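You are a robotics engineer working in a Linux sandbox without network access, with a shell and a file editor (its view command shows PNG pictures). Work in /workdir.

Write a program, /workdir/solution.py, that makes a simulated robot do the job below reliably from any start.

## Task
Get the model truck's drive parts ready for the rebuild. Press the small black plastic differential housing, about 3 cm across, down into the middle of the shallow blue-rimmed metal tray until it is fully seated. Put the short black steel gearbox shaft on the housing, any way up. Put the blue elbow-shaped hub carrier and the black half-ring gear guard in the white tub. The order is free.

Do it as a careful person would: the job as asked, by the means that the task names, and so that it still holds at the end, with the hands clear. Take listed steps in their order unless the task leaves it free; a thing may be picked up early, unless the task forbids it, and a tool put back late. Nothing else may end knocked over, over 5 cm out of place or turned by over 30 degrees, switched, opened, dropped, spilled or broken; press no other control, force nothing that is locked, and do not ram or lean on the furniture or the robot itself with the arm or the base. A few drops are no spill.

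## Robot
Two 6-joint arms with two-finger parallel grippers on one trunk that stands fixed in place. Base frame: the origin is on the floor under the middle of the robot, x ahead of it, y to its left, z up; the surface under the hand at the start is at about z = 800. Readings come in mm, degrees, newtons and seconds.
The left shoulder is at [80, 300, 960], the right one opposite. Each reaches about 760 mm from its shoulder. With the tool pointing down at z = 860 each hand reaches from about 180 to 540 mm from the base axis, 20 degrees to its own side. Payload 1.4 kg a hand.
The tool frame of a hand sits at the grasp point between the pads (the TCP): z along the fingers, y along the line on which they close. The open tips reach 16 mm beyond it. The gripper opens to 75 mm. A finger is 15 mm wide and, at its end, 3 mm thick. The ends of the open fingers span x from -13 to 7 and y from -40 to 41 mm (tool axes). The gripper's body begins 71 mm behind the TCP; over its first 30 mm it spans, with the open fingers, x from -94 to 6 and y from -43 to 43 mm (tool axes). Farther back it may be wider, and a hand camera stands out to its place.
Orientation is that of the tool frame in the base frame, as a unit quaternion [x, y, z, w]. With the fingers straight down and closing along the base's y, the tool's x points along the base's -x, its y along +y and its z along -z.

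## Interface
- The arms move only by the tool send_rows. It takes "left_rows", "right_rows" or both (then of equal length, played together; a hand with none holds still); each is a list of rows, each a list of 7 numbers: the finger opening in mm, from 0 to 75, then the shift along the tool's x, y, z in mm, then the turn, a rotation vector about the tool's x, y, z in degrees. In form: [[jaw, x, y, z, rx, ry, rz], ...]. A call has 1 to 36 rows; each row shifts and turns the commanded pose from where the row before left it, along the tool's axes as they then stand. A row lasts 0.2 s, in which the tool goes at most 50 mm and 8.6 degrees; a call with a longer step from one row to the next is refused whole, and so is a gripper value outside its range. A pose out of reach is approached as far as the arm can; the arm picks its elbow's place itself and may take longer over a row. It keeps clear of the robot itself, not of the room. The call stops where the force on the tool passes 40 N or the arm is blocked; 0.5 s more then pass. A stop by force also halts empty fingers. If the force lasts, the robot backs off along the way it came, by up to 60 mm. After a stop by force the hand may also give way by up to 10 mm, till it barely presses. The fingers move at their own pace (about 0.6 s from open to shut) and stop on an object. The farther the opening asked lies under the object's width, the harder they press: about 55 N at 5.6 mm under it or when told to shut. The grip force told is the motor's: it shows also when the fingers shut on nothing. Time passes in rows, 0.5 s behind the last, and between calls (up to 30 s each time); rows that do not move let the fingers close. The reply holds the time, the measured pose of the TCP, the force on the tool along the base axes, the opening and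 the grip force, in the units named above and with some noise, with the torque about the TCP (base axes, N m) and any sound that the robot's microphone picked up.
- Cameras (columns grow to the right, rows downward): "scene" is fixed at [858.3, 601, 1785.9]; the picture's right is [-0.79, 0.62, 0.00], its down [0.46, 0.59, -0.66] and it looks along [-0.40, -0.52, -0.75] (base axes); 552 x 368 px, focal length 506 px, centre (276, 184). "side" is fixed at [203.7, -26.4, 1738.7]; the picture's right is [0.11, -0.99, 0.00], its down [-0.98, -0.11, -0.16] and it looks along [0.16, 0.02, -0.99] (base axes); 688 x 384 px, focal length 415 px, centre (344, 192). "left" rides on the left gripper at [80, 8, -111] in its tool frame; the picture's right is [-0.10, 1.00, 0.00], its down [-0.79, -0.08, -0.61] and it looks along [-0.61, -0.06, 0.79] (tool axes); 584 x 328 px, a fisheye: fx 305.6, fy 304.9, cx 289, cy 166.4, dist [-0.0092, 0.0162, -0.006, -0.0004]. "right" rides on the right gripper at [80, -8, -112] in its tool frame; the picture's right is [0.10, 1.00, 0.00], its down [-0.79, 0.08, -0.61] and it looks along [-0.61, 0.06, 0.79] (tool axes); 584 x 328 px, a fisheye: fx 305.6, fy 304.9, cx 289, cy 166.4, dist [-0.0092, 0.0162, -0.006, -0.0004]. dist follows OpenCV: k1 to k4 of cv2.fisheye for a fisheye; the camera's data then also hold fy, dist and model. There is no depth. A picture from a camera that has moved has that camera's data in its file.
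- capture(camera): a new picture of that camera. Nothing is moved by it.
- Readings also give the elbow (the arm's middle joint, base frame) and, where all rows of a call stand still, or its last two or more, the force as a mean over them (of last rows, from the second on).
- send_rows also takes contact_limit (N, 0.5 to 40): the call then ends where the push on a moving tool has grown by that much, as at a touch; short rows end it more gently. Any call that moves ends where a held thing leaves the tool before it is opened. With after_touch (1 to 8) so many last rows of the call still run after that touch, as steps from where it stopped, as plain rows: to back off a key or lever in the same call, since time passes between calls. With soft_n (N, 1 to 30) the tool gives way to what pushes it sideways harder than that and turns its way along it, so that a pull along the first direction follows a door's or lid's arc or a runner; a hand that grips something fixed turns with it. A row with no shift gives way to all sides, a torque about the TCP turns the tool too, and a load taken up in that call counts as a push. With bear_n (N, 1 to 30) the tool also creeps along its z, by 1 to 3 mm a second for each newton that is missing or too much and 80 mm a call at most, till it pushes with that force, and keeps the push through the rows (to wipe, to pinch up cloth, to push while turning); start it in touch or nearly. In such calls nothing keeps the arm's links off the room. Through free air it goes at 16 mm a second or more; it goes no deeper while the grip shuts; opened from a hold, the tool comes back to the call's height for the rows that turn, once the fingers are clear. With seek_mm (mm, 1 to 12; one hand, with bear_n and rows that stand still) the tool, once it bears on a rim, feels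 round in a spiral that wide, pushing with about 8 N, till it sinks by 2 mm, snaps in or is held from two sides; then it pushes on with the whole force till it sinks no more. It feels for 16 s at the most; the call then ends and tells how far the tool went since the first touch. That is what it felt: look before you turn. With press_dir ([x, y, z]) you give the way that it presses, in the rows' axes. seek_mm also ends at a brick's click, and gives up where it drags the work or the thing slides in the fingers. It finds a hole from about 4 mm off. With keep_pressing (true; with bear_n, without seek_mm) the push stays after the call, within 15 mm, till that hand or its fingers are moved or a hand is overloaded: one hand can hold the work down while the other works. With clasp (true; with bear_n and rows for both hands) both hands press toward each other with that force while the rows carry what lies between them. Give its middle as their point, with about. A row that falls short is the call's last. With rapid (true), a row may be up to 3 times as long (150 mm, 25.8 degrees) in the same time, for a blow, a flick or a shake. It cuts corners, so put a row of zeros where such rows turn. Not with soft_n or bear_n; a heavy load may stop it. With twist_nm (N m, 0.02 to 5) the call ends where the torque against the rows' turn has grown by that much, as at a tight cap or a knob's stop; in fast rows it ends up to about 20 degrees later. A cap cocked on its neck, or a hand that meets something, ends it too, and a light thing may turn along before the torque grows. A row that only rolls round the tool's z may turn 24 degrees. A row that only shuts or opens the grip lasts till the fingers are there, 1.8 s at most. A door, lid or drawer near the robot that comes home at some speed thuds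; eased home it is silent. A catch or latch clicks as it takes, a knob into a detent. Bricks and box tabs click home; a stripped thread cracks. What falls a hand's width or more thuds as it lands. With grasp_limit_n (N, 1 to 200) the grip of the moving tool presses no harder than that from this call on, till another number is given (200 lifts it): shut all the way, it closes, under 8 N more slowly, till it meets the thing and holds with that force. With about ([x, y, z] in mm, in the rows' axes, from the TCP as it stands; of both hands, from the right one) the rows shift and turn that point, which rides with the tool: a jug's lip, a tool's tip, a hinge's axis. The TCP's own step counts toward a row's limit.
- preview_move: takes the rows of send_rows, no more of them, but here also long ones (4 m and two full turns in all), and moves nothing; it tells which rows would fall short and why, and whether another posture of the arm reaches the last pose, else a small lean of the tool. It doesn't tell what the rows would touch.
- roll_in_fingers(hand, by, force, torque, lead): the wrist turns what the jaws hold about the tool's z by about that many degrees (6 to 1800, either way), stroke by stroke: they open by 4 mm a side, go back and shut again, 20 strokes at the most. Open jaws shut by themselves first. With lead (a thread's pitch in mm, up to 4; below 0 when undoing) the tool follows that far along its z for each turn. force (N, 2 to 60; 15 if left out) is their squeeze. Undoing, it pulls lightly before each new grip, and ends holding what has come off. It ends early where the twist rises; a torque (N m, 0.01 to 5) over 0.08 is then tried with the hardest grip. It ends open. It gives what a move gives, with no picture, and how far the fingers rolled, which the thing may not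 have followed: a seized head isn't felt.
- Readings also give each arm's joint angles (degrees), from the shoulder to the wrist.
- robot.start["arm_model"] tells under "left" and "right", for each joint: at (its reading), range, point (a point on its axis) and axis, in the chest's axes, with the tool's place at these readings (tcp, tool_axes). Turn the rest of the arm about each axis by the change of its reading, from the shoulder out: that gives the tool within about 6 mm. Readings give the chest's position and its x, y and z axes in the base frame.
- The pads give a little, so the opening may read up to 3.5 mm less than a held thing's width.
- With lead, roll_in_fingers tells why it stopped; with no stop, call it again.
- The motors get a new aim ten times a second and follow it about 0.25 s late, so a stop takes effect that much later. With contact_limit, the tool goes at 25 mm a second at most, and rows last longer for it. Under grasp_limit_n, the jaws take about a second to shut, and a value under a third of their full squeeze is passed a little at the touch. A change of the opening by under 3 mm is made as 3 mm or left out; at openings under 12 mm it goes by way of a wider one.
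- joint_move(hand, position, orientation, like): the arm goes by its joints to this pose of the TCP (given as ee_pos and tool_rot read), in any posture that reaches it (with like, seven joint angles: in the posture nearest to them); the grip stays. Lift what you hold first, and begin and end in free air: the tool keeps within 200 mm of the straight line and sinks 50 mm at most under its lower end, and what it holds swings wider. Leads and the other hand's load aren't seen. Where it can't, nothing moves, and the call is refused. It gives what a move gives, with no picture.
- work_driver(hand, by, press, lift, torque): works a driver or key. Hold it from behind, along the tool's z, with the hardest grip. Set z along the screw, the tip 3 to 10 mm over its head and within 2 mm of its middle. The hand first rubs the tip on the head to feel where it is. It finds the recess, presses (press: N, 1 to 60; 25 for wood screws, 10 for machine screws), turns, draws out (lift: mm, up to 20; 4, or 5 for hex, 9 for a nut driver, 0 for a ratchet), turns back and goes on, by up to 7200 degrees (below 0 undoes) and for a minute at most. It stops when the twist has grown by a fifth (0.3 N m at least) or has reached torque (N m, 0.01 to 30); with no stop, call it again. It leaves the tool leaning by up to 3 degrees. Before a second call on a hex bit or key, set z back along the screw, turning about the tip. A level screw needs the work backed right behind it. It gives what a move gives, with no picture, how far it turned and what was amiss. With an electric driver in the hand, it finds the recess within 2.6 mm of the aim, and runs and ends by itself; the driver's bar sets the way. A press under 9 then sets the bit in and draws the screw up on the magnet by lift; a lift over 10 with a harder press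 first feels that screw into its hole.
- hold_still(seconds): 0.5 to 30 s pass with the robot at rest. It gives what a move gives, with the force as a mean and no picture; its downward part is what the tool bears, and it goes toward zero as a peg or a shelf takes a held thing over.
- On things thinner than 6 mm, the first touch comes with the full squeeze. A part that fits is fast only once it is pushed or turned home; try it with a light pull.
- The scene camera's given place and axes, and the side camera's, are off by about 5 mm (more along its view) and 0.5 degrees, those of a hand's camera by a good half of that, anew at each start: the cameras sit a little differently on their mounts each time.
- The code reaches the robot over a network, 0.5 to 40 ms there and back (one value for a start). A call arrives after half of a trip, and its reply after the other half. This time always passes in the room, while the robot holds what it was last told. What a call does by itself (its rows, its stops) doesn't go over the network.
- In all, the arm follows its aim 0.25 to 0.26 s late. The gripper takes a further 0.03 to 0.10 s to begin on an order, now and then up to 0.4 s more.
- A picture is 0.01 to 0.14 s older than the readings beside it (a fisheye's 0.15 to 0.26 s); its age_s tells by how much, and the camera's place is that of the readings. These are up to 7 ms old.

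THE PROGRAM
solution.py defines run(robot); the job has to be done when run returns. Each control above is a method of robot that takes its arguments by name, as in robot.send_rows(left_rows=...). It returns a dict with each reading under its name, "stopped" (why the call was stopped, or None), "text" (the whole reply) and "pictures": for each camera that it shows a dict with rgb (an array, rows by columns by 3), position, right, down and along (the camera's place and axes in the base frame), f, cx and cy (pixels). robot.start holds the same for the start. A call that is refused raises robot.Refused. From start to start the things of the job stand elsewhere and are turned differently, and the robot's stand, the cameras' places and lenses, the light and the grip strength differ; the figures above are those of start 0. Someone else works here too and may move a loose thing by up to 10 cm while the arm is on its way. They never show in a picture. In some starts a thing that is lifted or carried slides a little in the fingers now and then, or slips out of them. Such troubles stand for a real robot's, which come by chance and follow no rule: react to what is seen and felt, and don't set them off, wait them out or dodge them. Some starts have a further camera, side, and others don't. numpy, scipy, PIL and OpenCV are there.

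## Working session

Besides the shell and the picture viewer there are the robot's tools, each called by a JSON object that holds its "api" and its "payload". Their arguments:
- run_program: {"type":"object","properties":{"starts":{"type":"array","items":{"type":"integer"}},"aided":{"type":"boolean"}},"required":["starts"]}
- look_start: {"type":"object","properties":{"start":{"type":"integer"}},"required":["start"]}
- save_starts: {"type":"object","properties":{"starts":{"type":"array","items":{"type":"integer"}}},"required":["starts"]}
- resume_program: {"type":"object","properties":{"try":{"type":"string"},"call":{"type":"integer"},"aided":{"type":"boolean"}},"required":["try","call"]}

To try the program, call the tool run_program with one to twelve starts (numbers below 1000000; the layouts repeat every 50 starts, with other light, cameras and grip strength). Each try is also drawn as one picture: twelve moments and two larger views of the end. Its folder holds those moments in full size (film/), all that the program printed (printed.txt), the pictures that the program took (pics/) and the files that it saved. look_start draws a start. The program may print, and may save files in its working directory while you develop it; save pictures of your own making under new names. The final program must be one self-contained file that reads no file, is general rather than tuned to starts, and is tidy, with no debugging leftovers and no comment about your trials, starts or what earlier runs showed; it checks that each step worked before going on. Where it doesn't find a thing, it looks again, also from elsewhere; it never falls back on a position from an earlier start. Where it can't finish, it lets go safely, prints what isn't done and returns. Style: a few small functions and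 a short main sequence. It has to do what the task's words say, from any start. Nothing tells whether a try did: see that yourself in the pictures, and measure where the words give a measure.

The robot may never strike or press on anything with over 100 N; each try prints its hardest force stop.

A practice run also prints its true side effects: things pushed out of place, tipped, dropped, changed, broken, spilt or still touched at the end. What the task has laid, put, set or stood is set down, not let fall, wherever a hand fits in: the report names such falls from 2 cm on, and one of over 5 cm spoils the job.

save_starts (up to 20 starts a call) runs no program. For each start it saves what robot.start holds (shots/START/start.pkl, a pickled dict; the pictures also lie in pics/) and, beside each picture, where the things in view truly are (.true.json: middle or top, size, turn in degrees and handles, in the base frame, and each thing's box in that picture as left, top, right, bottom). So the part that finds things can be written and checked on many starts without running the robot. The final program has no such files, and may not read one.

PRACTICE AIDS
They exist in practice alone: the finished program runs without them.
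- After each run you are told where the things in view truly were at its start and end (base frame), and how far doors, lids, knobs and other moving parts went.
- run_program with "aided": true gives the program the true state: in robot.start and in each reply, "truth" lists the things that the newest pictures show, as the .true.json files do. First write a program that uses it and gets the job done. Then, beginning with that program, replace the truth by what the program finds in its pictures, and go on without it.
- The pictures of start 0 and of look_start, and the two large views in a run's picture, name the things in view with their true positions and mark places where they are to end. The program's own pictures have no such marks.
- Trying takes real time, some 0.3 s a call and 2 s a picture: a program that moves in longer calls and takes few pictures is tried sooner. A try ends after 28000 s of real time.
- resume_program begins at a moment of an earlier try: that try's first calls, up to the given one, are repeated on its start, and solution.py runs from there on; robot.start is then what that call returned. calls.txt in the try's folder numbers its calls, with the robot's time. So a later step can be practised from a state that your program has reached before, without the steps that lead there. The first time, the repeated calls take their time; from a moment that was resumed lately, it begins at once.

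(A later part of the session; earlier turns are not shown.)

{"api": "run_program", "payload": {"starts": [32,36,38,50,54,65], "aided": true}}

```text
start 32: the program ran to its end; ended at 491 s after 287 calls; force stops 0; side effects: gear guard was dropped, not set down; blue hub carrier was let fall 5 cm into its place; gear guard was let fall 8 cm into its place; picture: runs/040_start32/film.png
truly, at the start (base frame, mm): differential housing middle [468.0, 200.0, 806.0], turned -179.0 degrees; blue parts tray top [526.0, 90.0, 802.0], turned -32.0 degrees; gearbox shaft middle [356.0, -88.0, 805.0], turned -6.0 degrees; blue hub carrier middle [378.0, 81.0, 808.0], turned 65.0 degrees; screw tub middle [520.0, -41.0, 834.0], turned -2.0 degrees; gear guard middle [621.0, 138.0, 810.0], turned -9.0 degrees; swollen battery pack middle [575.0, -250.0, 815.0], turned -85.0 degrees; wire offcut middle [580.0, 315.0, 804.0], turned -90.0 degrees; front right wheel hub middle [567.0, 459.0, 854.0], turned to 0.0 degrees (shut 0.0, open 360.0); wire offcut middle [620.0, 296.0, 804.0], turned -90.0 degrees; outer pack socket middle [626.0, 358.0, 806.0], turned -16.0 degrees; blue parts tray middle [526.0, 94.0, 806.0], turned -12.0 degrees; black battery lead middle [643.0, 436.0, 852.0]; red battery lead middle [649.0, 434.0, 853.0]; slanted shim middle [675.0, 410.0, 804.0], turned -108.0 degrees; open tin of tip tinner middle [695.0, -265.0, 805.0], turned -90.0 degrees
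truly, at the end (base frame, mm): differential housing middle [482.0, 207.0, 806.0], turned 55.0 degrees; blue parts tray top [526.0, 90.0, 802.0], turned -32.0 degrees; gearbox shaft middle [347.0, -97.0, 805.0], turned 2.0 degrees; blue hub carrier middle [369.0, 96.0, 808.0], turned 82.0 degrees; screw tub middle [520.0, -41.0, 834.0], turned -2.0 degrees; gear guard middle [527.0, 129.0, 817.0], turned -30.0 degrees; blue parts tray middle [526.0, 94.0, 806.0], turned -12.0 degrees; nut driver middle [700.0, 80.0, 815.0], turned 86.0 degrees; front right wheel hub middle [567.0, 459.0, 854.0], turned to 0.0 degrees (shut 0.0, open 360.0); wire offcut middle [580.0, 315.0, 804.0], turned -90.0 degrees; wire offcut middle [620.0, 296.0, 804.0], turned -90.0 degrees; 8 mm socket screw middle [565.0, 374.0, 804.0], turned -90.0 degrees; hex key middle [685.0, -110.0, 802.0], turned -80.0 degrees; battery pack middle [765.0, 130.0, 812.0], turned -89.0 degrees; outer pack socket middle [626.0, 358.0, 806.0], turned -16.0 degrees; swollen battery pack middle [575.0, -250.0, 815.0], turned -85.0 degrees
truly, parts that move: front right wheel hub turns from 0 (shut) to 360 (open) degrees: 0 at the start, 0 to 0 on the way, 0 at the end; steering wheel turns from -35 (shut) to 35 (open) degrees: -0 at the start, -0 to -0 on the way, -0 at the end; transmitter power switch slides from 0 (shut) to 8 (open) mm: 0 at the start, 0 to 0 on the way, 0 at the end; throttle trigger slides from 0 (shut) to 12 (open) mm: -0 at the start, -0 to -0 on the way, -0 at the end; front outer door latch turns from 0 (shut) to 90 (open) degrees: 0 at the start, 0 to 0 on the way, 0 at the end

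start 36: the program ran to its end; ended at 591 s after 334 calls; force stops 0; side effects: hub carrier was dropped, not set down; gear guard was dropped, not set down; blue hub carrier was let fall 8 cm into its place; gear guard was let fall 8 cm into its place; picture: runs/040_start36/film.png
truly, at the start (base frame, mm): differential housing middle [314.0, 72.0, 806.0], turned 145.0 degrees; blue parts tray top [534.0, 55.0, 802.0], turned 116.0 degrees; gearbox shaft middle [298.0, -39.0, 805.0], turned -10.0 degrees; blue hub carrier middle [417.0, 26.0, 808.0], turned -29.0 degrees; screw tub middle [493.0, -81.0, 834.0], turned -106.0 degrees; gear guard middle [461.0, 162.0, 810.0], turned -28.0 degrees; 8 mm socket screw middle [515.0, 324.0, 804.0], turned -90.0 degrees; swollen battery pack middle [525.0, -300.0, 815.0], turned -85.0 degrees; wire offcut middle [530.0, 265.0, 804.0], turned -90.0 degrees; front right wheel hub middle [517.0, 409.0, 854.0], turned to 0.0 degrees (shut 0.0, open 360.0); outer pack socket middle [576.0, 308.0, 806.0], turned -16.0 degrees; wire offcut middle [570.0, 246.0, 804.0], turned -90.0 degrees; black battery lead middle [593.0, 386.0, 852.0]; red battery lead middle [599.0, 384.0, 853.0]; slanted shim middle [625.0, 360.0, 804.0], turned -108.0 degrees; wire offcut middle [512.0, 511.0, 804.0], turned -90.0 degrees
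truly, at the end (base frame, mm): differential housing middle [325.0, 91.0, 806.0], turned 114.0 degrees; blue parts tray top [534.0, 55.0, 802.0], turned 116.0 degrees; gearbox shaft middle [300.0, -37.0, 805.0], turned -20.0 degrees; blue hub carrier middle [417.0, -4.0, 808.0], turned -16.0 degrees; screw tub middle [493.0, -81.0, 834.0], turned -106.0 degrees; gear guard middle [437.0, 92.0, 817.0], turned -2.0 degrees; blue parts tray middle [532.0, 52.0, 806.0], turned 136.0 degrees; wire offcut middle [530.0, 265.0, 804.0], turned -90.0 degrees; wire offcut middle [570.0, 246.0, 804.0], turned -90.0 degrees; 8 mm socket screw middle [515.0, 324.0, 804.0], turned -90.0 degrees; outer pack socket middle [576.0, 308.0, 806.0], turned -16.0 degrees; nut driver middle [650.0, 30.0, 815.0], turned 86.0 degrees; swollen battery pack middle [525.0, -300.0, 815.0], turned -85.0 degrees; front right wheel hub middle [517.0, 409.0, 854.0], turned to 0.0 degrees (shut 0.0, open 360.0); black battery lead middle [593.0, 386.0, 852.0]; red battery lead middle [599.0, 384.0, 853.0]
truly, parts that move: front right wheel hub turns from 0 (shut) to 360 (open) degrees: 0 at the start, 0 to 0 on the way, 0 at the end; steering wheel turns from -35 (shut) to 35 (open) degrees: -0 at the start, -0 to -0 on the way, -0 at the end; transmitter power switch slides from 0 (shut) to 8 (open) mm: 0 at the start, 0 to 0 on the way, 0 at the end; front outer door latch turns from 0 (shut) to 90 (open) degrees: 0 at the start, 0 to 0 on the way, 0 at the end; outer battery door turns from 0 (shut) to 90 (open) degrees: 90 at the start, 90 to 90 on the way, 90 at the end; throttle trigger slides from 0 (shut) to 12 (open) mm: -0 at the start, -0 to -0 on the way, -0 at the end

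start 38: the program ran to its end; ended at 495 s after 281 calls; force stops 0; side effects: gear guard was dropped, not set down; blue hub carrier was let fall 4 cm into its place; gear guard was let fall 7 cm into its place; picture: runs/040_start38/film.png
truly, at the start (base frame, mm): differential housing middle [402.0, 193.0, 806.0], turned 22.0 degrees; blue parts tray top [556.0, 4.0, 802.0], turned -71.0 degrees; gearbox shaft middle [336.0, -75.0, 805.0], turned 166.0 degrees; blue hub carrier middle [342.0, 133.0, 808.0], turned -120.0 degrees; screw tub middle [480.0, -150.0, 834.0], turned -90.0 degrees; gear guard middle [464.0, 111.0, 810.0], turned 107.0 degrees; swollen battery pack middle [525.0, -300.0, 815.0], turned -85.0 degrees; 8 mm socket screw middle [515.0, 324.0, 804.0], turned -90.0 degrees; wire offcut middle [530.0, 265.0, 804.0], turned -90.0 degrees; front right wheel hub middle [517.0, 409.0, 854.0], turned to 0.0 degrees (shut 0.0, open 360.0); outer pack socket middle [576.0, 308.0, 806.0], turned -16.0 degrees; wire offcut middle [570.0, 246.0, 804.0], turned -90.0 degrees; balance plug middle [558.0, 438.0, 847.0], turned -90.0 degrees; black battery lead middle [593.0, 386.0, 852.0]; red battery lead middle [599.0, 384.0, 853.0]; slanted shim middle [625.0, 360.0, 804.0], turned -108.0 degrees
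truly, at the end (base frame, mm): differential housing middle [393.0, 173.0, 806.0], turned 33.0 degrees; blue parts tray top [556.0, 4.0, 802.0], turned -71.0 degrees; gearbox shaft middle [340.0, -75.0, 804.0], turned 53.0 degrees; blue hub carrier middle [338.0, 106.0, 816.0], turned 124.0 degrees; screw tub middle [480.0, -150.0, 834.0], turned -90.0 degrees; gear guard middle [434.0, 101.0, 818.0], turned 141.0 degrees; wire offcut middle [530.0, 265.0, 804.0], turned -90.0 degrees; wire offcut middle [570.0, 246.0, 804.0], turned -90.0 degrees; blue parts tray middle [558.0, 7.0, 806.0], turned -51.0 degrees; 8 mm socket screw middle [515.0, 324.0, 804.0], turned -90.0 degrees; outer pack socket middle [576.0, 308.0, 806.0], turned -16.0 degrees; swollen battery pack middle [525.0, -300.0, 815.0], turned -85.0 degrees; nut driver middle [650.0, 30.0, 815.0], turned 86.0 degrees; front right wheel hub middle [517.0, 409.0, 854.0], turned to 0.0 degrees (shut 0.0, open 360.0); black battery lead middle [593.0, 386.0, 852.0]; red battery lead middle [599.0, 384.0, 853.0]
truly, parts that move: front right wheel hub turns from 0 (shut) to 360 (open) degrees: 0 at the start, 0 to 0 on the way, 0 at the end; steering wheel turns from -35 (shut) to 35 (open) degrees: -0 at the start, -0 to -0 on the way, -0 at the end; outer battery door turns from 0 (shut) to 90 (open) degrees: 90 at the start, 90 to 90 on the way, 90 at the end; transmitter power switch slides from 0 (shut) to 8 (open) mm: 0 at the start, 0 to 0 on the way, 0 at the end; throttle trigger slides from 0 (shut) to 12 (open) mm: -0 at the start, -0 to -0 on the way, -0 at the end; front outer door latch turns from 0 (shut) to 90 (open) degrees: 0 at the start, 0 to 0 on the way, 0 at the end

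start 50: the program ran to its end; ended at 541 s after 316 calls; force stops 0; side effects: hub carrier was dropped, not set down; gear guard was dropped, not set down; blue hub carrier was let fall 9 cm into its place; gear guard was let fall 7 cm into its place; picture: runs/040_start50/film.png
truly, at the start (base frame, mm): differential housing middle [308.0, 60.0, 806.0], turned -121.0 degrees; blue parts tray top [520.0, 27.0, 802.0], turned -20.0 degrees; gearbox shaft middle [403.0, 73.0, 805.0], turned 139.0 degrees; blue hub carrier middle [429.0, -18.0, 808.0], turned -157.0 degrees; screw tub middle [581.0, -79.0, 834.0], turned 176.0 degrees; gear guard middle [534.0, 135.0, 810.0], turned 102.0 degrees; 8 mm socket screw middle [565.0, 324.0, 804.0], turned -90.0 degrees; swollen battery pack middle [575.0, -300.0, 815.0], turned -85.0 degrees; wire offcut middle [580.0, 265.0, 804.0], turned -90.0 degrees; outer pack socket middle [626.0, 308.0, 806.0], turned -16.0 degrees; wire offcut middle [620.0, 246.0, 804.0], turned -90.0 degrees; black battery lead middle [643.0, 386.0, 852.0]; red battery lead middle [649.0, 384.0, 853.0]; wire offcut middle [562.0, 511.0, 804.0], turned -90.0 degrees; slanted shim middle [675.0, 360.0, 804.0], turned -108.0 degrees; wide wedge shim middle [681.0, 343.0, 804.0], turned -90.0 degrees
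truly, at the end (base frame, mm): differential housing middle [287.0, 61.0, 806.0], turned 175.0 degrees; blue parts tray top [520.0, 27.0, 802.0], turned -20.0 degrees; gearbox shaft middle [384.0, 65.0, 805.0], turned 127.0 degrees; blue hub carrier middle [358.0, -49.0, 808.0], turned 142.0 degrees; screw tub middle [581.0, -79.0, 834.0], turned 176.0 degrees; gear guard middle [535.0, 98.0, 810.0], turned 47.0 degrees; blue parts tray middle [519.0, 30.0, 806.0], turned 0.0 degrees; wire offcut middle [580.0, 265.0, 804.0], turned -90.0 degrees; nut driver middle [700.0, 30.0, 815.0], turned 86.0 degrees; wire offcut middle [620.0, 246.0, 804.0], turned -90.0 degrees; front right wheel hub middle [567.0, 409.0, 854.0], turned to 0.0 degrees (shut 0.0, open 360.0); 8 mm socket screw middle [565.0, 324.0, 804.0], turned -90.0 degrees; outer pack socket middle [626.0, 308.0, 806.0], turned -16.0 degrees; battery pack middle [765.0, 80.0, 812.0], turned -89.0 degrees; wire offcut middle [562.0, 511.0, 804.0], turned -90.0 degrees; hex key middle [685.0, -160.0, 802.0], turned -80.0 degrees
truly, parts that move: front right wheel hub turns from 0 (shut) to 360 (open) degrees: 0 at the start, 0 to 0 on the way, 0 at the end; steering wheel turns from -35 (shut) to 35 (open) degrees: -0 at the start, -0 to -0 on the way, -0 at the end; transmitter power switch slides from 0 (shut) to 8 (open) mm: 0 at the start, 0 to 0 on the way, 0 at the end; throttle trigger slides from 0 (shut) to 12 (open) mm: -0 at the start, -0 to -0 on the way, -0 at the end; outer battery door turns from 0 (shut) to 90 (open) degrees: 90 at the start, 90 to 90 on the way, 90 at the end

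start 54: the program ran to its end; ended at 685 s after 394 calls; force stops 0; side effects: hub carrier was dropped, not set down; blue hub carrier was let fall 8 cm into its place; picture: runs/040_start54/film.png
truly, at the start (base frame, mm): differential housing middle [410.0, -48.0, 806.0], turned -29.0 degrees; blue parts tray top [614.0, 39.0, 802.0], turned -108.0 degrees; gearbox shaft middle [470.0, -63.0, 805.0], turned -160.0 degrees; blue hub carrier middle [352.0, -23.0, 808.0], turned 61.0 degrees; screw tub middle [530.0, -150.0, 834.0], turned -90.0 degrees; gear guard middle [515.0, 123.0, 810.0], turned 93.0 degrees; swollen battery pack middle [575.0, -300.0, 815.0], turned -85.0 degrees; wire offcut middle [580.0, 265.0, 804.0], turned -90.0 degrees; front right wheel hub middle [567.0, 409.0, 854.0], turned to 0.0 degrees (shut 0.0, open 360.0); outer pack socket middle [626.0, 308.0, 806.0], turned -16.0 degrees; wire offcut middle [620.0, 246.0, 804.0], turned -90.0 degrees; black battery lead middle [643.0, 386.0, 852.0]; red battery lead middle [649.0, 384.0, 853.0]; wire offcut middle [562.0, 511.0, 804.0], turned -90.0 degrees; slanted shim middle [675.0, 360.0, 804.0], turned -108.0 degrees; wide wedge shim middle [681.0, 343.0, 804.0], turned -90.0 degrees
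truly, at the end (base frame, mm): differential housing middle [352.0, -56.0, 807.0], turned -130.0 degrees; blue parts tray top [614.0, 39.0, 802.0], turned -108.0 degrees; gearbox shaft middle [458.0, -71.0, 805.0], turned -158.0 degrees; blue hub carrier middle [336.0, -29.0, 808.0], turned 67.0 degrees; screw tub middle [530.0, -150.0, 834.0], turned -90.0 degrees; gear guard middle [532.0, 94.0, 810.0], turned 97.0 degrees; blue parts tray middle [617.0, 40.0, 806.0], turned -88.0 degrees; wire offcut middle [580.0, 265.0, 804.0], turned -90.0 degrees; nut driver middle [700.0, 30.0, 815.0], turned 86.0 degrees; wire offcut middle [620.0, 246.0, 804.0], turned -90.0 degrees; outer pack socket middle [626.0, 308.0, 806.0], turned -16.0 degrees; battery pack middle [765.0, 80.0, 812.0], turned -89.0 degrees; 16 mm socket screw middle [697.0, 261.0, 804.0], turned -90.0 degrees; hex key middle [685.0, -160.0, 802.0], turned -80.0 degrees; heat-shrink sleeve middle [754.0, 246.0, 805.0], turned -86.0 degrees; black battery lead middle [643.0, 386.0, 852.0]
truly, parts that move: front right wheel hub turns from 0 (shut) to 360 (open) degrees: 0 at the start, 0 to 0 on the way, 0 at the end; steering wheel turns from -35 (shut) to 35 (open) degrees: -0 at the start, -0 to -0 on the way, -0 at the end; transmitter power switch slides from 0 (shut) to 8 (open) mm: 0 at the start, 0 to 0 on the way, 0 at the end; throttle trigger slides from 0 (shut) to 12 (open) mm: -0 at the start, -0 to -0 on the way, -0 at the end; outer battery door turns from 0 (shut) to 90 (open) degrees: 90 at the start, 90 to 90 on the way, 90 at the end

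start 65: the program ran to its end; ended at 439 s after 252 calls; force stops 0; side effects: hub carrier was dropped, not set down; gear guard was dropped, not set down; blue hub carrier was let fall 8 cm into its place; gear guard was let fall 8 cm into its place; picture: runs/040_start65/film.png
truly, at the start (base frame, mm): differential housing middle [449.0, 62.0, 806.0], turned 168.0 degrees; blue parts tray top [564.0, 121.0, 802.0], turned -84.0 degrees; gearbox shaft middle [299.0, -130.0, 805.0], turned -145.0 degrees; blue hub carrier middle [302.0, -67.0, 808.0], turned 169.0 degrees; screw tub middle [505.0, -82.0, 834.0], turned -53.0 degrees; gear guard middle [471.0, 196.0, 810.0], turned 111.0 degrees; swollen battery pack middle [525.0, -250.0, 815.0], turned -85.0 degrees; wire offcut middle [530.0, 315.0, 804.0], turned -90.0 degrees; 8 mm socket screw middle [515.0, 374.0, 804.0], turned -90.0 degrees; wire offcut middle [570.0, 296.0, 804.0], turned -90.0 degrees; front right wheel hub middle [517.0, 459.0, 854.0], turned to 0.0 degrees (shut 0.0, open 360.0); outer pack socket middle [576.0, 358.0, 806.0], turned -16.0 degrees; black battery lead middle [593.0, 436.0, 852.0]; red battery lead middle [599.0, 434.0, 853.0]; balance plug middle [558.0, 488.0, 847.0], turned -90.0 degrees; blue parts tray middle [567.0, 123.0, 806.0], turned -64.0 degrees
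truly, at the end (base frame, mm): differential housing middle [455.0, 66.0, 806.0], turned 133.0 degrees; blue parts tray top [564.0, 121.0, 802.0], turned -84.0 degrees; gearbox shaft middle [289.0, -137.0, 805.0], turned -136.0 degrees; blue hub carrier middle [341.0, -36.0, 808.0], turned 176.0 degrees; screw tub middle [505.0, -82.0, 834.0], turned -53.0 degrees; gear guard middle [544.0, 199.0, 809.0], turned 66.0 degrees; blue parts tray middle [567.0, 123.0, 806.0], turned -64.0 degrees; nut driver middle [650.0, 80.0, 815.0], turned 86.0 degrees; wire offcut middle [530.0, 315.0, 804.0], turned -90.0 degrees; wire offcut middle [570.0, 296.0, 804.0], turned -90.0 degrees; front right wheel hub middle [517.0, 459.0, 854.0], turned to 0.0 degrees (shut 0.0, open 360.0); 8 mm socket screw middle [515.0, 374.0, 804.0], turned -90.0 degrees; battery pack middle [715.0, 130.0, 812.0], turned -89.0 degrees; outer pack socket middle [576.0, 358.0, 806.0], turned -16.0 degrees; wire offcut middle [512.0, 561.0, 804.0], turned -90.0 degrees; black battery lead middle [593.0, 436.0, 852.0]
truly, parts that move: front right wheel hub turns from 0 (shut) to 360 (open) degrees: 0 at the start, 0 to 0 on the way, 0 at the end; steering wheel turns from -35 (shut) to 35 (open) degrees: -0 at the start, -0 to -0 on the way, -0 at the end; transmitter power switch slides from 0 (shut) to 8 (open) mm: 0 at the start, 0 to 0 on the way, 0 at the end; throttle trigger slides from 0 (shut) to 12 (open) mm: -0 at the start, -0 to -0 on the way, -0 at the end; outer battery door turns from 0 (shut) to 90 (open) degrees: 90 at the start, 90 to 90 on the way, 90 at the end
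```

```bash
cd /workdir && ls && wc -l src/*.py dev/*.py
```

```text
dev
lib_dev.py
pics
runs
shots
solution.py
src
start0
v
   126 src/a_base.py
   228 src/b_arm.py
   309 src/c_see.py
   129 src/d_plan.py
   309 src/e_job.py
    14 dev/aims.py
    62 dev/ba.py
    13 dev/back.py
     2 dev/build.py
    67 dev/cal1.py
    19 dev/cal2.py
    44 dev/calfit.py
    10 dev/calls.py
    21 dev/cam.py
    38 dev/carve.py
  1101 dev/core.py
    18 dev/crops.py
    22 dev/data.py
     5 dev/ed.py
    37 dev/ex.py
    29 dev/exact.py
    16 dev/exp_keep.py
    20 dev/exp_land.py
    25 dev/exp_noise.py
    40 dev/exp_press.py
    17 dev/exp_ring.py
    40 dev/exp_shaft.py
    46 dev/faults.py
    21 dev/fric.py
    18 dev/fric2.py
    21 dev/fric3.py
    26 dev/fric4.py
    11 dev/fric5.py
    19 dev/fric6.py
    30 dev/handfit.py
    45 dev/handfit2.py
    23 dev/hous.py
    18 dev/hous2.py
    17 dev/joints.py
    23 dev/keep2.py
    13 dev/keep3.py
    86 dev/kin.py
    49 dev/learn.py
    45 dev/learn2.py
     8 dev/lib_dev.py
    25 dev/marks.py
    13 dev/mk_shaftset.py
    11 dev/mont.py
   130 dev/motion.py
    11 dev/ortho1.py
    14 dev/ortho2.py
    15 dev/refits.py
    32 dev/rep.py
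     9 dev/resid.py
    25 dev/ring.py
    34 dev/sag.py
   117 dev/see.py
    11 dev/seq.py
    24 dev/sets.py
    43 dev/sfm1.py
    54 dev/sfm2.py
    44 dev/sfm3.py
    34 dev/sfm4.py
    13 dev/shaftpics.py
     9 dev/shafts.py
    11 dev/slip_exp.py
    17 dev/sum.py
    17 dev/survey_exp.py
    10 dev/t_cal.py
    17 dev/t_cloud.py
    13 dev/t_collar.py
    15 dev/t_dbg.py
    17 dev/t_false.py
    41 dev/t_find.py
     5 dev/t_find2.py
    17 dev/t_noise.py
    26 dev/t_plan.py
    27 dev/t_tips.py
    13 dev/t_tub.py
    25 dev/t_z.py
    24 dev/t_z2.py
    23 dev/tubv.py
    25 dev/vox.py
    59 dev/wrap.py
  4350 total
```

```bash
cd /workdir && cat src/a_base.py src/b_arm.py
```

```text
"""Seats the differential housing in the tray, lays the shaft on it and puts the hub carrier and gear guard in the tub.

Each arm first calibrates itself from the pictures of its hand camera. Things are found by fitting their outlines.
Lengths are in mm and angles in degrees. A thing's pose is (x, y, z of its foot, yaw); a hand's is (position, axes).
"""
from collections import Counter, namedtuple

import cv2
import numpy as np
from scipy.optimize import least_squares
from scipy.spatial import cKDTree
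from scipy.spatial.transform import Rotation

TABLE = 800.0
X, Y, Z = range(3)
UP = np.array([0.0, 0.0, 1.0])


class Setback(Exception):
    """A step did not go as planned and has to be planned anew."""


# ---------------------------------------------------------------- shapes

def turn(axis, degrees):
    a, i, j = np.radians(degrees), (axis + 1) % 3, (axis + 2) % 3
    R = np.zeros(np.shape(a) + (3, 3))
    R[..., axis, axis] = 1
    R[..., i, i] = R[..., j, j] = np.cos(a)
    R[..., j, i], R[..., i, j] = np.sin(a), -np.sin(a)
    return R


def apply(R, v):
    return (R @ np.asarray(v, float)[..., None])[..., 0]


def wrap(degrees):
    return (degrees + 180) % 360 - 180


def ramp(value, zero, one):
    return np.clip((value - zero) / (one - zero), 0, 1)


def grid(*axes):
    return np.stack(np.meshgrid(*axes, indexing='ij'), -1).reshape(-1, len(axes)).astype(float)


def arc(radius, x=0.0, y=0.0, angles=range(0, 360, 45)):
    return np.c_[x + radius * np.cos(np.radians(angles)), y + radius * np.sin(np.radians(angles))]


def prism(outline, low, high, taper=1.0):
    """Corners of an upright convex piece; taper scales its foot."""
    xy = np.reshape(outline, (-1, 2)).astype(float)
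    return np.r_[np.c_[xy * taper, np.full(len(xy), low)], np.c_[xy, np.full(len(xy), high)]]


def rod(start, end, radius, y, z):
    return prism(arc(radius, y, z), start, end)[:, [2, 0, 1]]


def wall(line, high, thick, taper=1.0):
    return [prism(np.r_[arc(thick / 2, *a), arc(thick / 2, *b)][::2], 0, high, taper) for a, b in zip(line, line[1:])]


def placed(pieces, pose):
    R = turn(Z, pose[3])
    return [piece @ R.T + pose[:3] for piece in pieces]


def compose(pose, local):
    """The poses that are given relative to another pose."""
    local = np.asarray(local, float)
    return np.concatenate([pose[..., :3] + apply(turn(Z, pose[..., 3]), local[..., :3]), pose[..., 3:] + local[..., 3:]], -1)


def relative(pose, origin):
    return np.concatenate([apply(turn(Z, -origin[..., 3]), pose[..., :3] - origin[..., :3]),
                           wrap(pose[..., 3:4] - origin[..., 3:4])], -1)


TRAY_RIM = np.reshape([-29.6, -28.3, 29.1, -15.4, 35.5, -8.5, 37.2, 16.6, 31, 22.3, -30.4, 23, -36.3, 16.9, -36.1, -23.6], (-1, 2))
TUB_RIM = arc(57, angles=range(0, 360, 15))
TRAY_FLOOR, TUB_FLOOR, TUB_FLOOR_RADIUS = 2.0, 4.0, 47.0
OUTLINES = {
    'tub': [prism(TUB_RIM, 66, 67)],
    'tray': [prism(TRAY_RIM, 0, 11.8, 0.91)],
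    'carrier': [prism([-19.8, 8.9, 3.9, 9.2, 5.8, 17.1, -17.8, 17], 0, 18.9), rod(-3.5, 18.4, 7.4, -8.3, 8.3),
                prism([-15, 10.7, -15.5, -3.3, -6, -10.8, 7.4, -6.6, 1.5, 10.3], 0, 17.4), prism(arc(2.5, -6.8, -14.1), 10.4, 17.9)],
    'guard': wall(arc(19.6, 4.5, -5.7, np.linspace(-12, 209, 8)), 17, 2.6) + [
        prism([-24.3, -20.9, -20.3, 10.2, -11.4, 19.2, 1.4, 20.5, 4.3, -0.5], 0, 2.5),
        prism([3.3, 19.9, 16.3, 11.6, 21.7, -8.2, -0.3, 1.1], 0, 8.4)],
    'housing': [np.array([(-11.9, -3.4, 0), (13, -4.4, 0), (7.7, 7.8, 0), (-9.7, 1.9, 0), (10.6, 9.1, 3.5), (0, -5.6, 3.9),
                          (-10.1, -5.1, 13.4), (15.9, -6.5, 12.4), (12.4, 5.3, 12.8), (-11.2, 4.6, 10.9)]),
                prism([-14.9, -3, -7.2, -3.2, 0.2, 7.2, -14, 5.3], 0, 6.2),
                prism(arc(1.7, -10.1, -8.5), 6.9, 11.4), prism(arc(1.7, 3.1, 6.5), 0, 12.1)],
    'shaft': [rod(-13.2, -3.6, 4.7, 0, 5), rod(-15.3, 16.1, 1.3, 0, 4.4), rod(9.6, 12.1, 2.5, 0, 8.2)],
}
SOLIDS = dict(OUTLINES, tub=wall(np.r_[TUB_RIM, TUB_RIM[:1]], 67, 3, 0.86),
              tray=wall(np.r_[TRAY_RIM, TRAY_RIM[:1]] * 0.96, 13, 3, 0.91))
SCREENS = dict(OUTLINES, tub=[prism(TUB_RIM, 0, 67, 0.86)], tray=[])
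TRAY_MOUTH = [prism(TRAY_RIM * [0.9, 0.86] - [0, 0.3], 11.5, 12)]
RADIUS = {name: max(np.hypot(*piece[:, :2].T).max() for piece in pieces) for name, pieces in OUTLINES.items()}

# A finger's sections along the tool's z: how far back it reaches along x, and how thick it is.
FINGER = np.array([(-68, -82, 34), (-50, -72, 25), (-32, -41, 16), (-12, -24, 8), (4, -12, 4), (16, -1, 2)])
BOXES = np.array([[(-94, -45, -260), (1, 45, -61)], [(0, -16, -129), (74, 16, -113)], [(74, -24, -135), (106, 24, -102)]])
TIP, CAMERA_CHIN = np.array([2.5, 0.0, 13.0]), np.array([104.0, 0.0, -105.0])


def hand_pieces(opening):
    """Both fingers and the gripper's body, in tool axes."""
    h = opening / 2
    return [np.array([(x, side * y, z) for z, back, thick in pair for x in (back, 6) for y in (h, h + thick)])
            for pair in zip(FINGER, FINGER[1:]) for side in (1, -1)] + [grid(*BOXES[0].T)]


def edge_points(pieces):
    """Points a few millimetres apart along the edges of the pieces."""
    points = [np.linspace(piece, np.roll(piece, 1, 0), 12).reshape(-1, 3) for piece in pieces]
    points = np.vstack(points)
    return points[np.unique((points / 5).round(), axis=0, return_index=True)[1]]


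# ---------------------------------------------------------------- arms

SIDE = {'left': 1, 'right': -1}
LINKS, WRIST_TO_TCP = np.array([264.0, 252.3, 73.8]), np.array([44.0, 0.0, 166.5])
LOW, HIGH = np.array([-100, -20, 14, -68, -78, -112]), np.array([100, 150, 152, 98, 78, 112])
FRICTION = np.array([0.3, 0.6, 0.35, 0.3, 0.25, 0.25])
STIFFNESS = np.array([80, 80, 80, 10, 10, 10]) * 1000.0
HAND_WEIGHT_AT = np.array([-40.0, 0.0, -117.0])
FLEX, PLAY = np.array([0, 12, 3, 23, 0, 0]) * 1e-4, np.array([0, 0, 0, 0.12, 0.24, 0.14])
BACKLASH = np.array([0.14, 0, 0, 0, 0, 0])
BODY_FRONT, BODY_TOP, SHOULDER_RADIUS, SHUT = 186.0, 855.0, 85.0, 1.0


def shoulder(hand):
    return np.array([60.0, 300.0 * SIDE[hand], 960.0])


def forward(hand, q):
    """The tool's pose at these angles of the joints: swing, lift, bend, pitch, wave, roll."""
    swing, lift, bend, pitch, wave, roll = np.moveaxis(q, -1, 0)
    slopes = np.radians(np.stack([lift, lift - bend, lift - bend - pitch], -1))
    wrist = np.stack([20 + np.cos(slopes) @ LINKS, 0 * swing, np.sin(slopes) @ LINKS], -1)
    R = turn(Z, swing) @ turn(Y, bend + pitch - lift) @ turn(Z, wave) @ turn(Y, 90) @ turn(Z, roll)
    return shoulder(hand) + apply(turn(Z, swing), wrist) + R @ WRIST_TO_TCP, R


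def inverse(hand, p, R, least_bend=0):
    """The joint angles for a pose; out of reach, the arm points at it with its least bend."""
    w = p - R @ WRIST_TO_TCP - shoulder(hand)
    swing = np.arctan2(w[..., 1], w[..., 0])
    L = turn(Z, -np.degrees(swing)) @ R
    dip, (a, b, c) = np.arctan2(L[..., 2, 2], L[..., 0, 2]), LINKS
    r, z = np.hypot(w[..., 0], w[..., 1]) - 20 - c * np.cos(dip), w[..., 2] - c * np.sin(dip)
    bend = np.arccos(np.clip((r * r + z * z - a * a - b * b) / (2 * a * b), -1, np.cos(np.radians(least_bend))))
    lift = np.arctan2(z, r) + np.arctan2(b * np.sin(bend), a + b * np.cos(bend))
    unrolled = L[..., 0, :] * np.sin(dip)[..., None] - L[..., 2, :] * np.cos(dip)[..., None]
    roll = np.arctan2(-unrolled[..., 1], unrolled[..., 0])
    return np.degrees(np.stack([swing, lift, bend, lift - bend - dip, np.arcsin(L[..., 1, 2]), roll], -1))


def levers(hand, q, point):
    """How far a point of the tool rises for a radian of each joint."""
    p, R = forward(hand, q[..., None, :] + np.eye(7, 6, -1) * 0.01)
    height = (p + R @ point)[..., 2]
    return (height[..., 1:] - height[..., :1]) / np.radians(0.01)


def sag(hand, q):
    """What the hand's weight adds to the joints' readings by flex and play."""
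    lever = levers(hand, q, HAND_WEIGHT_AT)
    return -lever * FLEX - np.tanh(lever / 8) * PLAY


def pointing(stance):
    """The tool's pose for a stance: the fingertips' x, y and z, the heading, and the fingers' tilt towards it."""
    R = turn(Z, stance[..., 3]) @ turn(Y, 180 - stance[..., 4])
    return stance[..., :3] - R @ TIP, R


class Arm:
    """One arm: its calibrated kinematics, and moves that allow for the friction of its soft joints."""

    def __init__(self, robot, hand):
        self.robot, self.hand, self.jaw, self.load, self.q = robot, hand, 75.0, None, np.zeros(6)
        self.read(robot.start)
        self.reset_aim()
        (p, R), picture = forward(hand, self.motors), robot.start['pictures'][hand]
        self.home, self.warmth = self.motors, wood_warmth(picture)
        self.mount = R.T @ (picture['position'] - p), R.T @ np.transpose([picture[key] for key in ('right', 'down', 'along')])
        self.correct(np.zeros(15))

    def correct(self, errors):
        """Takes on the errors of the joints' zeros, of the hand's place at home, and of the camera's turn and place."""
        self.errors, self.offset = errors, errors[:6]
        self.shift = errors[6:9] + forward(self.hand, self.home)[0] - self.bent(self.home)[0]
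        self.lens = self.mount[0] + errors[12:]
        self.lens_axes = Rotation.from_rotvec(errors[9:12], degrees=True).as_matrix() @ self.mount[1]

    def read(self, reply):
        self.motors = inverse(self.hand, np.array(reply[self.hand + '_ee_pos']),
                              Rotation.from_quat(reply[self.hand + '_tool_rot']).as_matrix())
        self.q = np.clip(self.q, self.motors - BACKLASH, self.motors + BACKLASH)
        self.opening = reply[self.hand + '_opening']

    def reset_aim(self):
        self.aim, self.bias, self.shaken = self.motors, np.zeros(6), False

    def recover(self):
        """After a stop, lifts a low hand into free air, where its aim can be known again."""
        if self.shaken:
            self.go(self.raised(self.stance(), np.clip(TABLE + 90 - self.stance()[2], 0, 50)), step=10, still=3)
            self.reset_aim()

    def bent(self, q):
        return forward(self.hand, q + self.offset + sag(self.hand, q + self.offset))

    def pose(self):
        p, R = self.bent(self.q)
        return p + self.shift, R

    def camera(self, q):
        p, R = self.bent(q)
        return p + self.shift + R @ self.lens, R @ self.lens_axes

    def stance(self):
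        p, R = self.pose()
        heading = np.degrees(np.arctan2(-R[0, 1], R[1, 1]))
        forwards, _, up = turn(Z, -heading) @ R[:, 2]
        return np.r_[p + R @ TIP, heading, np.degrees(np.arctan2(forwards, -up))]

    def joints(self, stance):
        p, R = pointing(stance)
        q = inverse(self.hand, p - self.shift, R, LOW[2] - 2)
        return q - sag(self.hand, q) - self.offset

    def margin(self, stance, opening=75):
        """About how many degrees are left to a joint's limit, or till a finger or the camera meets the robot's body."""
        p, R = pointing(stance)
        q = inverse(self.hand, p - self.shift, R) - self.offset
        p, R = forward(self.hand, q)
        half = opening / 2 + 2
        corners = [(x, side * y, z) for x, y, z in ((4, half, 14), (-41, half, -32), (105, 20, -100)) for side in (1, -1)]
        x, y, z = np.moveaxis(p[..., None] + R @ np.transpose(corners), -2, 0)
        room = np.minimum(np.maximum(x - BODY_FRONT, z - BODY_TOP), np.hypot(x - 60, np.abs(y) - 300) - SHOULDER_RADIUS)
        return np.minimum(np.minimum(q - LOW, HIGH - q).min(-1), room.min(-1) / 2)

    def raised(self, stance, height):
        """A stance above another; a stretched arm draws it in towards the shoulder, so as to stretch no further."""
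        q = inverse(self.hand, *pointing(stance - [*self.shift, 0, 0]))
        lift, bend, inward = q[..., 1:2], q[..., 2:3], shoulder(self.hand)[:2] - stance[..., :2]
        pull = ramp(bend, 65, 35) * height * (np.sin(np.radians(lift - bend / 2)) + height / 1000)
        above = stance + [0.0, 0, height, 0, 0]
        above[..., :2] += pull * inward / np.linalg.norm(inward, axis=-1, keepdims=True)
        return above

    def route(self, corners):
        """Stances along straight lines from here through the corners, turning the way that the wrist allows."""
        corners = np.vstack([self.stance(), corners])
        x, y = (corners[:, :2] - shoulder(self.hand)[:2]).T
        bearing = np.degrees(np.arctan2(y, x))
        corners[:, 3] = bearing + wrap(corners[:, 3] - bearing)
        return np.vstack([np.linspace(a, b, int(np.abs((b - a) / [24, 24, 24, 4.5, 4.5]).max()) + 2)[1:]
                          for a, b in zip(corners, corners[1:])])

    def steps(self, path, step):
        """Joint angles along a path, in steps that a row allows."""
        steps = []
        for start, end in zip(path, path[1:]):
            p, R = forward(self.hand, np.linspace(start, end, 5))
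            angle = np.degrees(Rotation.from_matrix(R[:-1].transpose(0, 2, 1) @ R[1:]).magnitude().max())
            count = np.ceil(4 * max(np.linalg.norm(np.diff(p, axis=0), axis=1).max() / step, angle / 7, 0.01))
            steps += list(np.linspace(start, end, int(count) + 1)[1:])
        return steps

    def send(self, aims, still=0, **options):
        p, R = forward(self.hand, np.array([self.aim, *self.steps([self.aim, *aims], 45)]))
        back = R[:-1].transpose(0, 2, 1)
        rows = np.c_[np.full(len(back), self.jaw), apply(back, np.diff(p, axis=0)),
                     Rotation.from_matrix(back @ R[1:]).as_rotvec(degrees=True)].tolist()
        rows += [[self.jaw, 0, 0, 0, 0, 0, 0]] * still
        for i in range(0, len(rows), 36):
            reply = self.robot.send_rows(**{self.hand + '_rows': rows[i:i + 36]}, **options)
            stop = reply['stopped'] or 'out of reach' in reply['text'] and 'out of reach'
            if stop:
                break
        self.read(reply)
        self.aim = aims[-1]
        if stop:
            self.reset_aim()
            self.shaken = True
        if self.load and self.opening < SHUT:
            self.load, stop = None, f'the {self.load.name} has slipped out'
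        if stop:
            raise Setback(f'{self.hand} arm: {stop}')

    def go(self, corners, step=40, still=0):
        """Passes through stances, aiming ahead of each joint by its friction and by the bias that it has shown."""
        targets = np.clip(self.joints(self.route(corners)), LOW - 3, HIGH + 3)
        last, way, aims = self.q, np.zeros(6), [self.aim]
        for q in self.steps([self.q, *targets], step):
            going = np.abs(q - last) > 0.06
            self.q = np.where(going & (np.sign(q - last) != way), last, self.q)
            way, last = np.where(going, np.sign(q - last), way), np.where(going, q, last)
            aims.append(np.where(going, q + way * FRICTION + self.bias, aims[-1]))
        self.send(aims[1:], still)
        self.bias = np.clip(self.bias + 0.5 * (last - self.q) * np.abs(way), -2, 2)

    def land(self, stance, aside, above):
        """Comes down slowly on a stance, and tries again if the fingertips end too far aside or above."""
        for tries_left in (4, 3, 2, 1, 0):
            self.go(stance, step=1, still=1)
            x, y, z = (self.stance() - stance)[:3]
            TRACE('land', x, y, z)
            if np.hypot(x, y) > aside and tries_left:
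                self.go(self.raised(stance, 9), step=1.5)
            elif z < above:
                break

    def lean(self, force):
        """Pushes straight down with the fingertips, as near to the force as the joints' springs allow. Gives the aims on the way."""
        give = -np.degrees(levers(self.hand, self.q + self.offset, TIP) * force / STIFFNESS)
        aims = self.aim + np.linspace(0, 1, 4 + int(force / 2))[:, None] * give
        p = forward(self.hand, aims)[0]
        allowed = ((np.linalg.norm(p - p[0], axis=1) < 75) & (np.abs(aims - self.aim).max(1) < 14)
                   & (aims > LOW - 3).all(1) & (aims < HIGH + 3).all(1))
        aims = aims[:max(np.cumprod(allowed).sum(), 1)]
        self.send(aims, still=3)
        return aims

    def steady(self):
        """A nearly straight arm jumps up or down at each new order, so it rests its fingertips lightly on what is under them."""
        if self.q[2] < 50:
            self.lean(1.3 * ramp(self.q[2], 55, 25))

    def press(self, force):
        self.go(self.stance() - [0, 0, 4, 0, 0], step=1)
        aims = self.lean(force)
        TRACE('pressed', self, force * (len(aims) - 1) / (3 + int(force / 2)))
        self.send(aims[::-1])

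    def grip(self, jaw, **options):
        self.jaw = float(jaw)
        self.send([self.aim], still=2, **options)

    def look(self):
        return View(self, self.robot.capture(camera=self.hand)['pictures'][self.hand])
```

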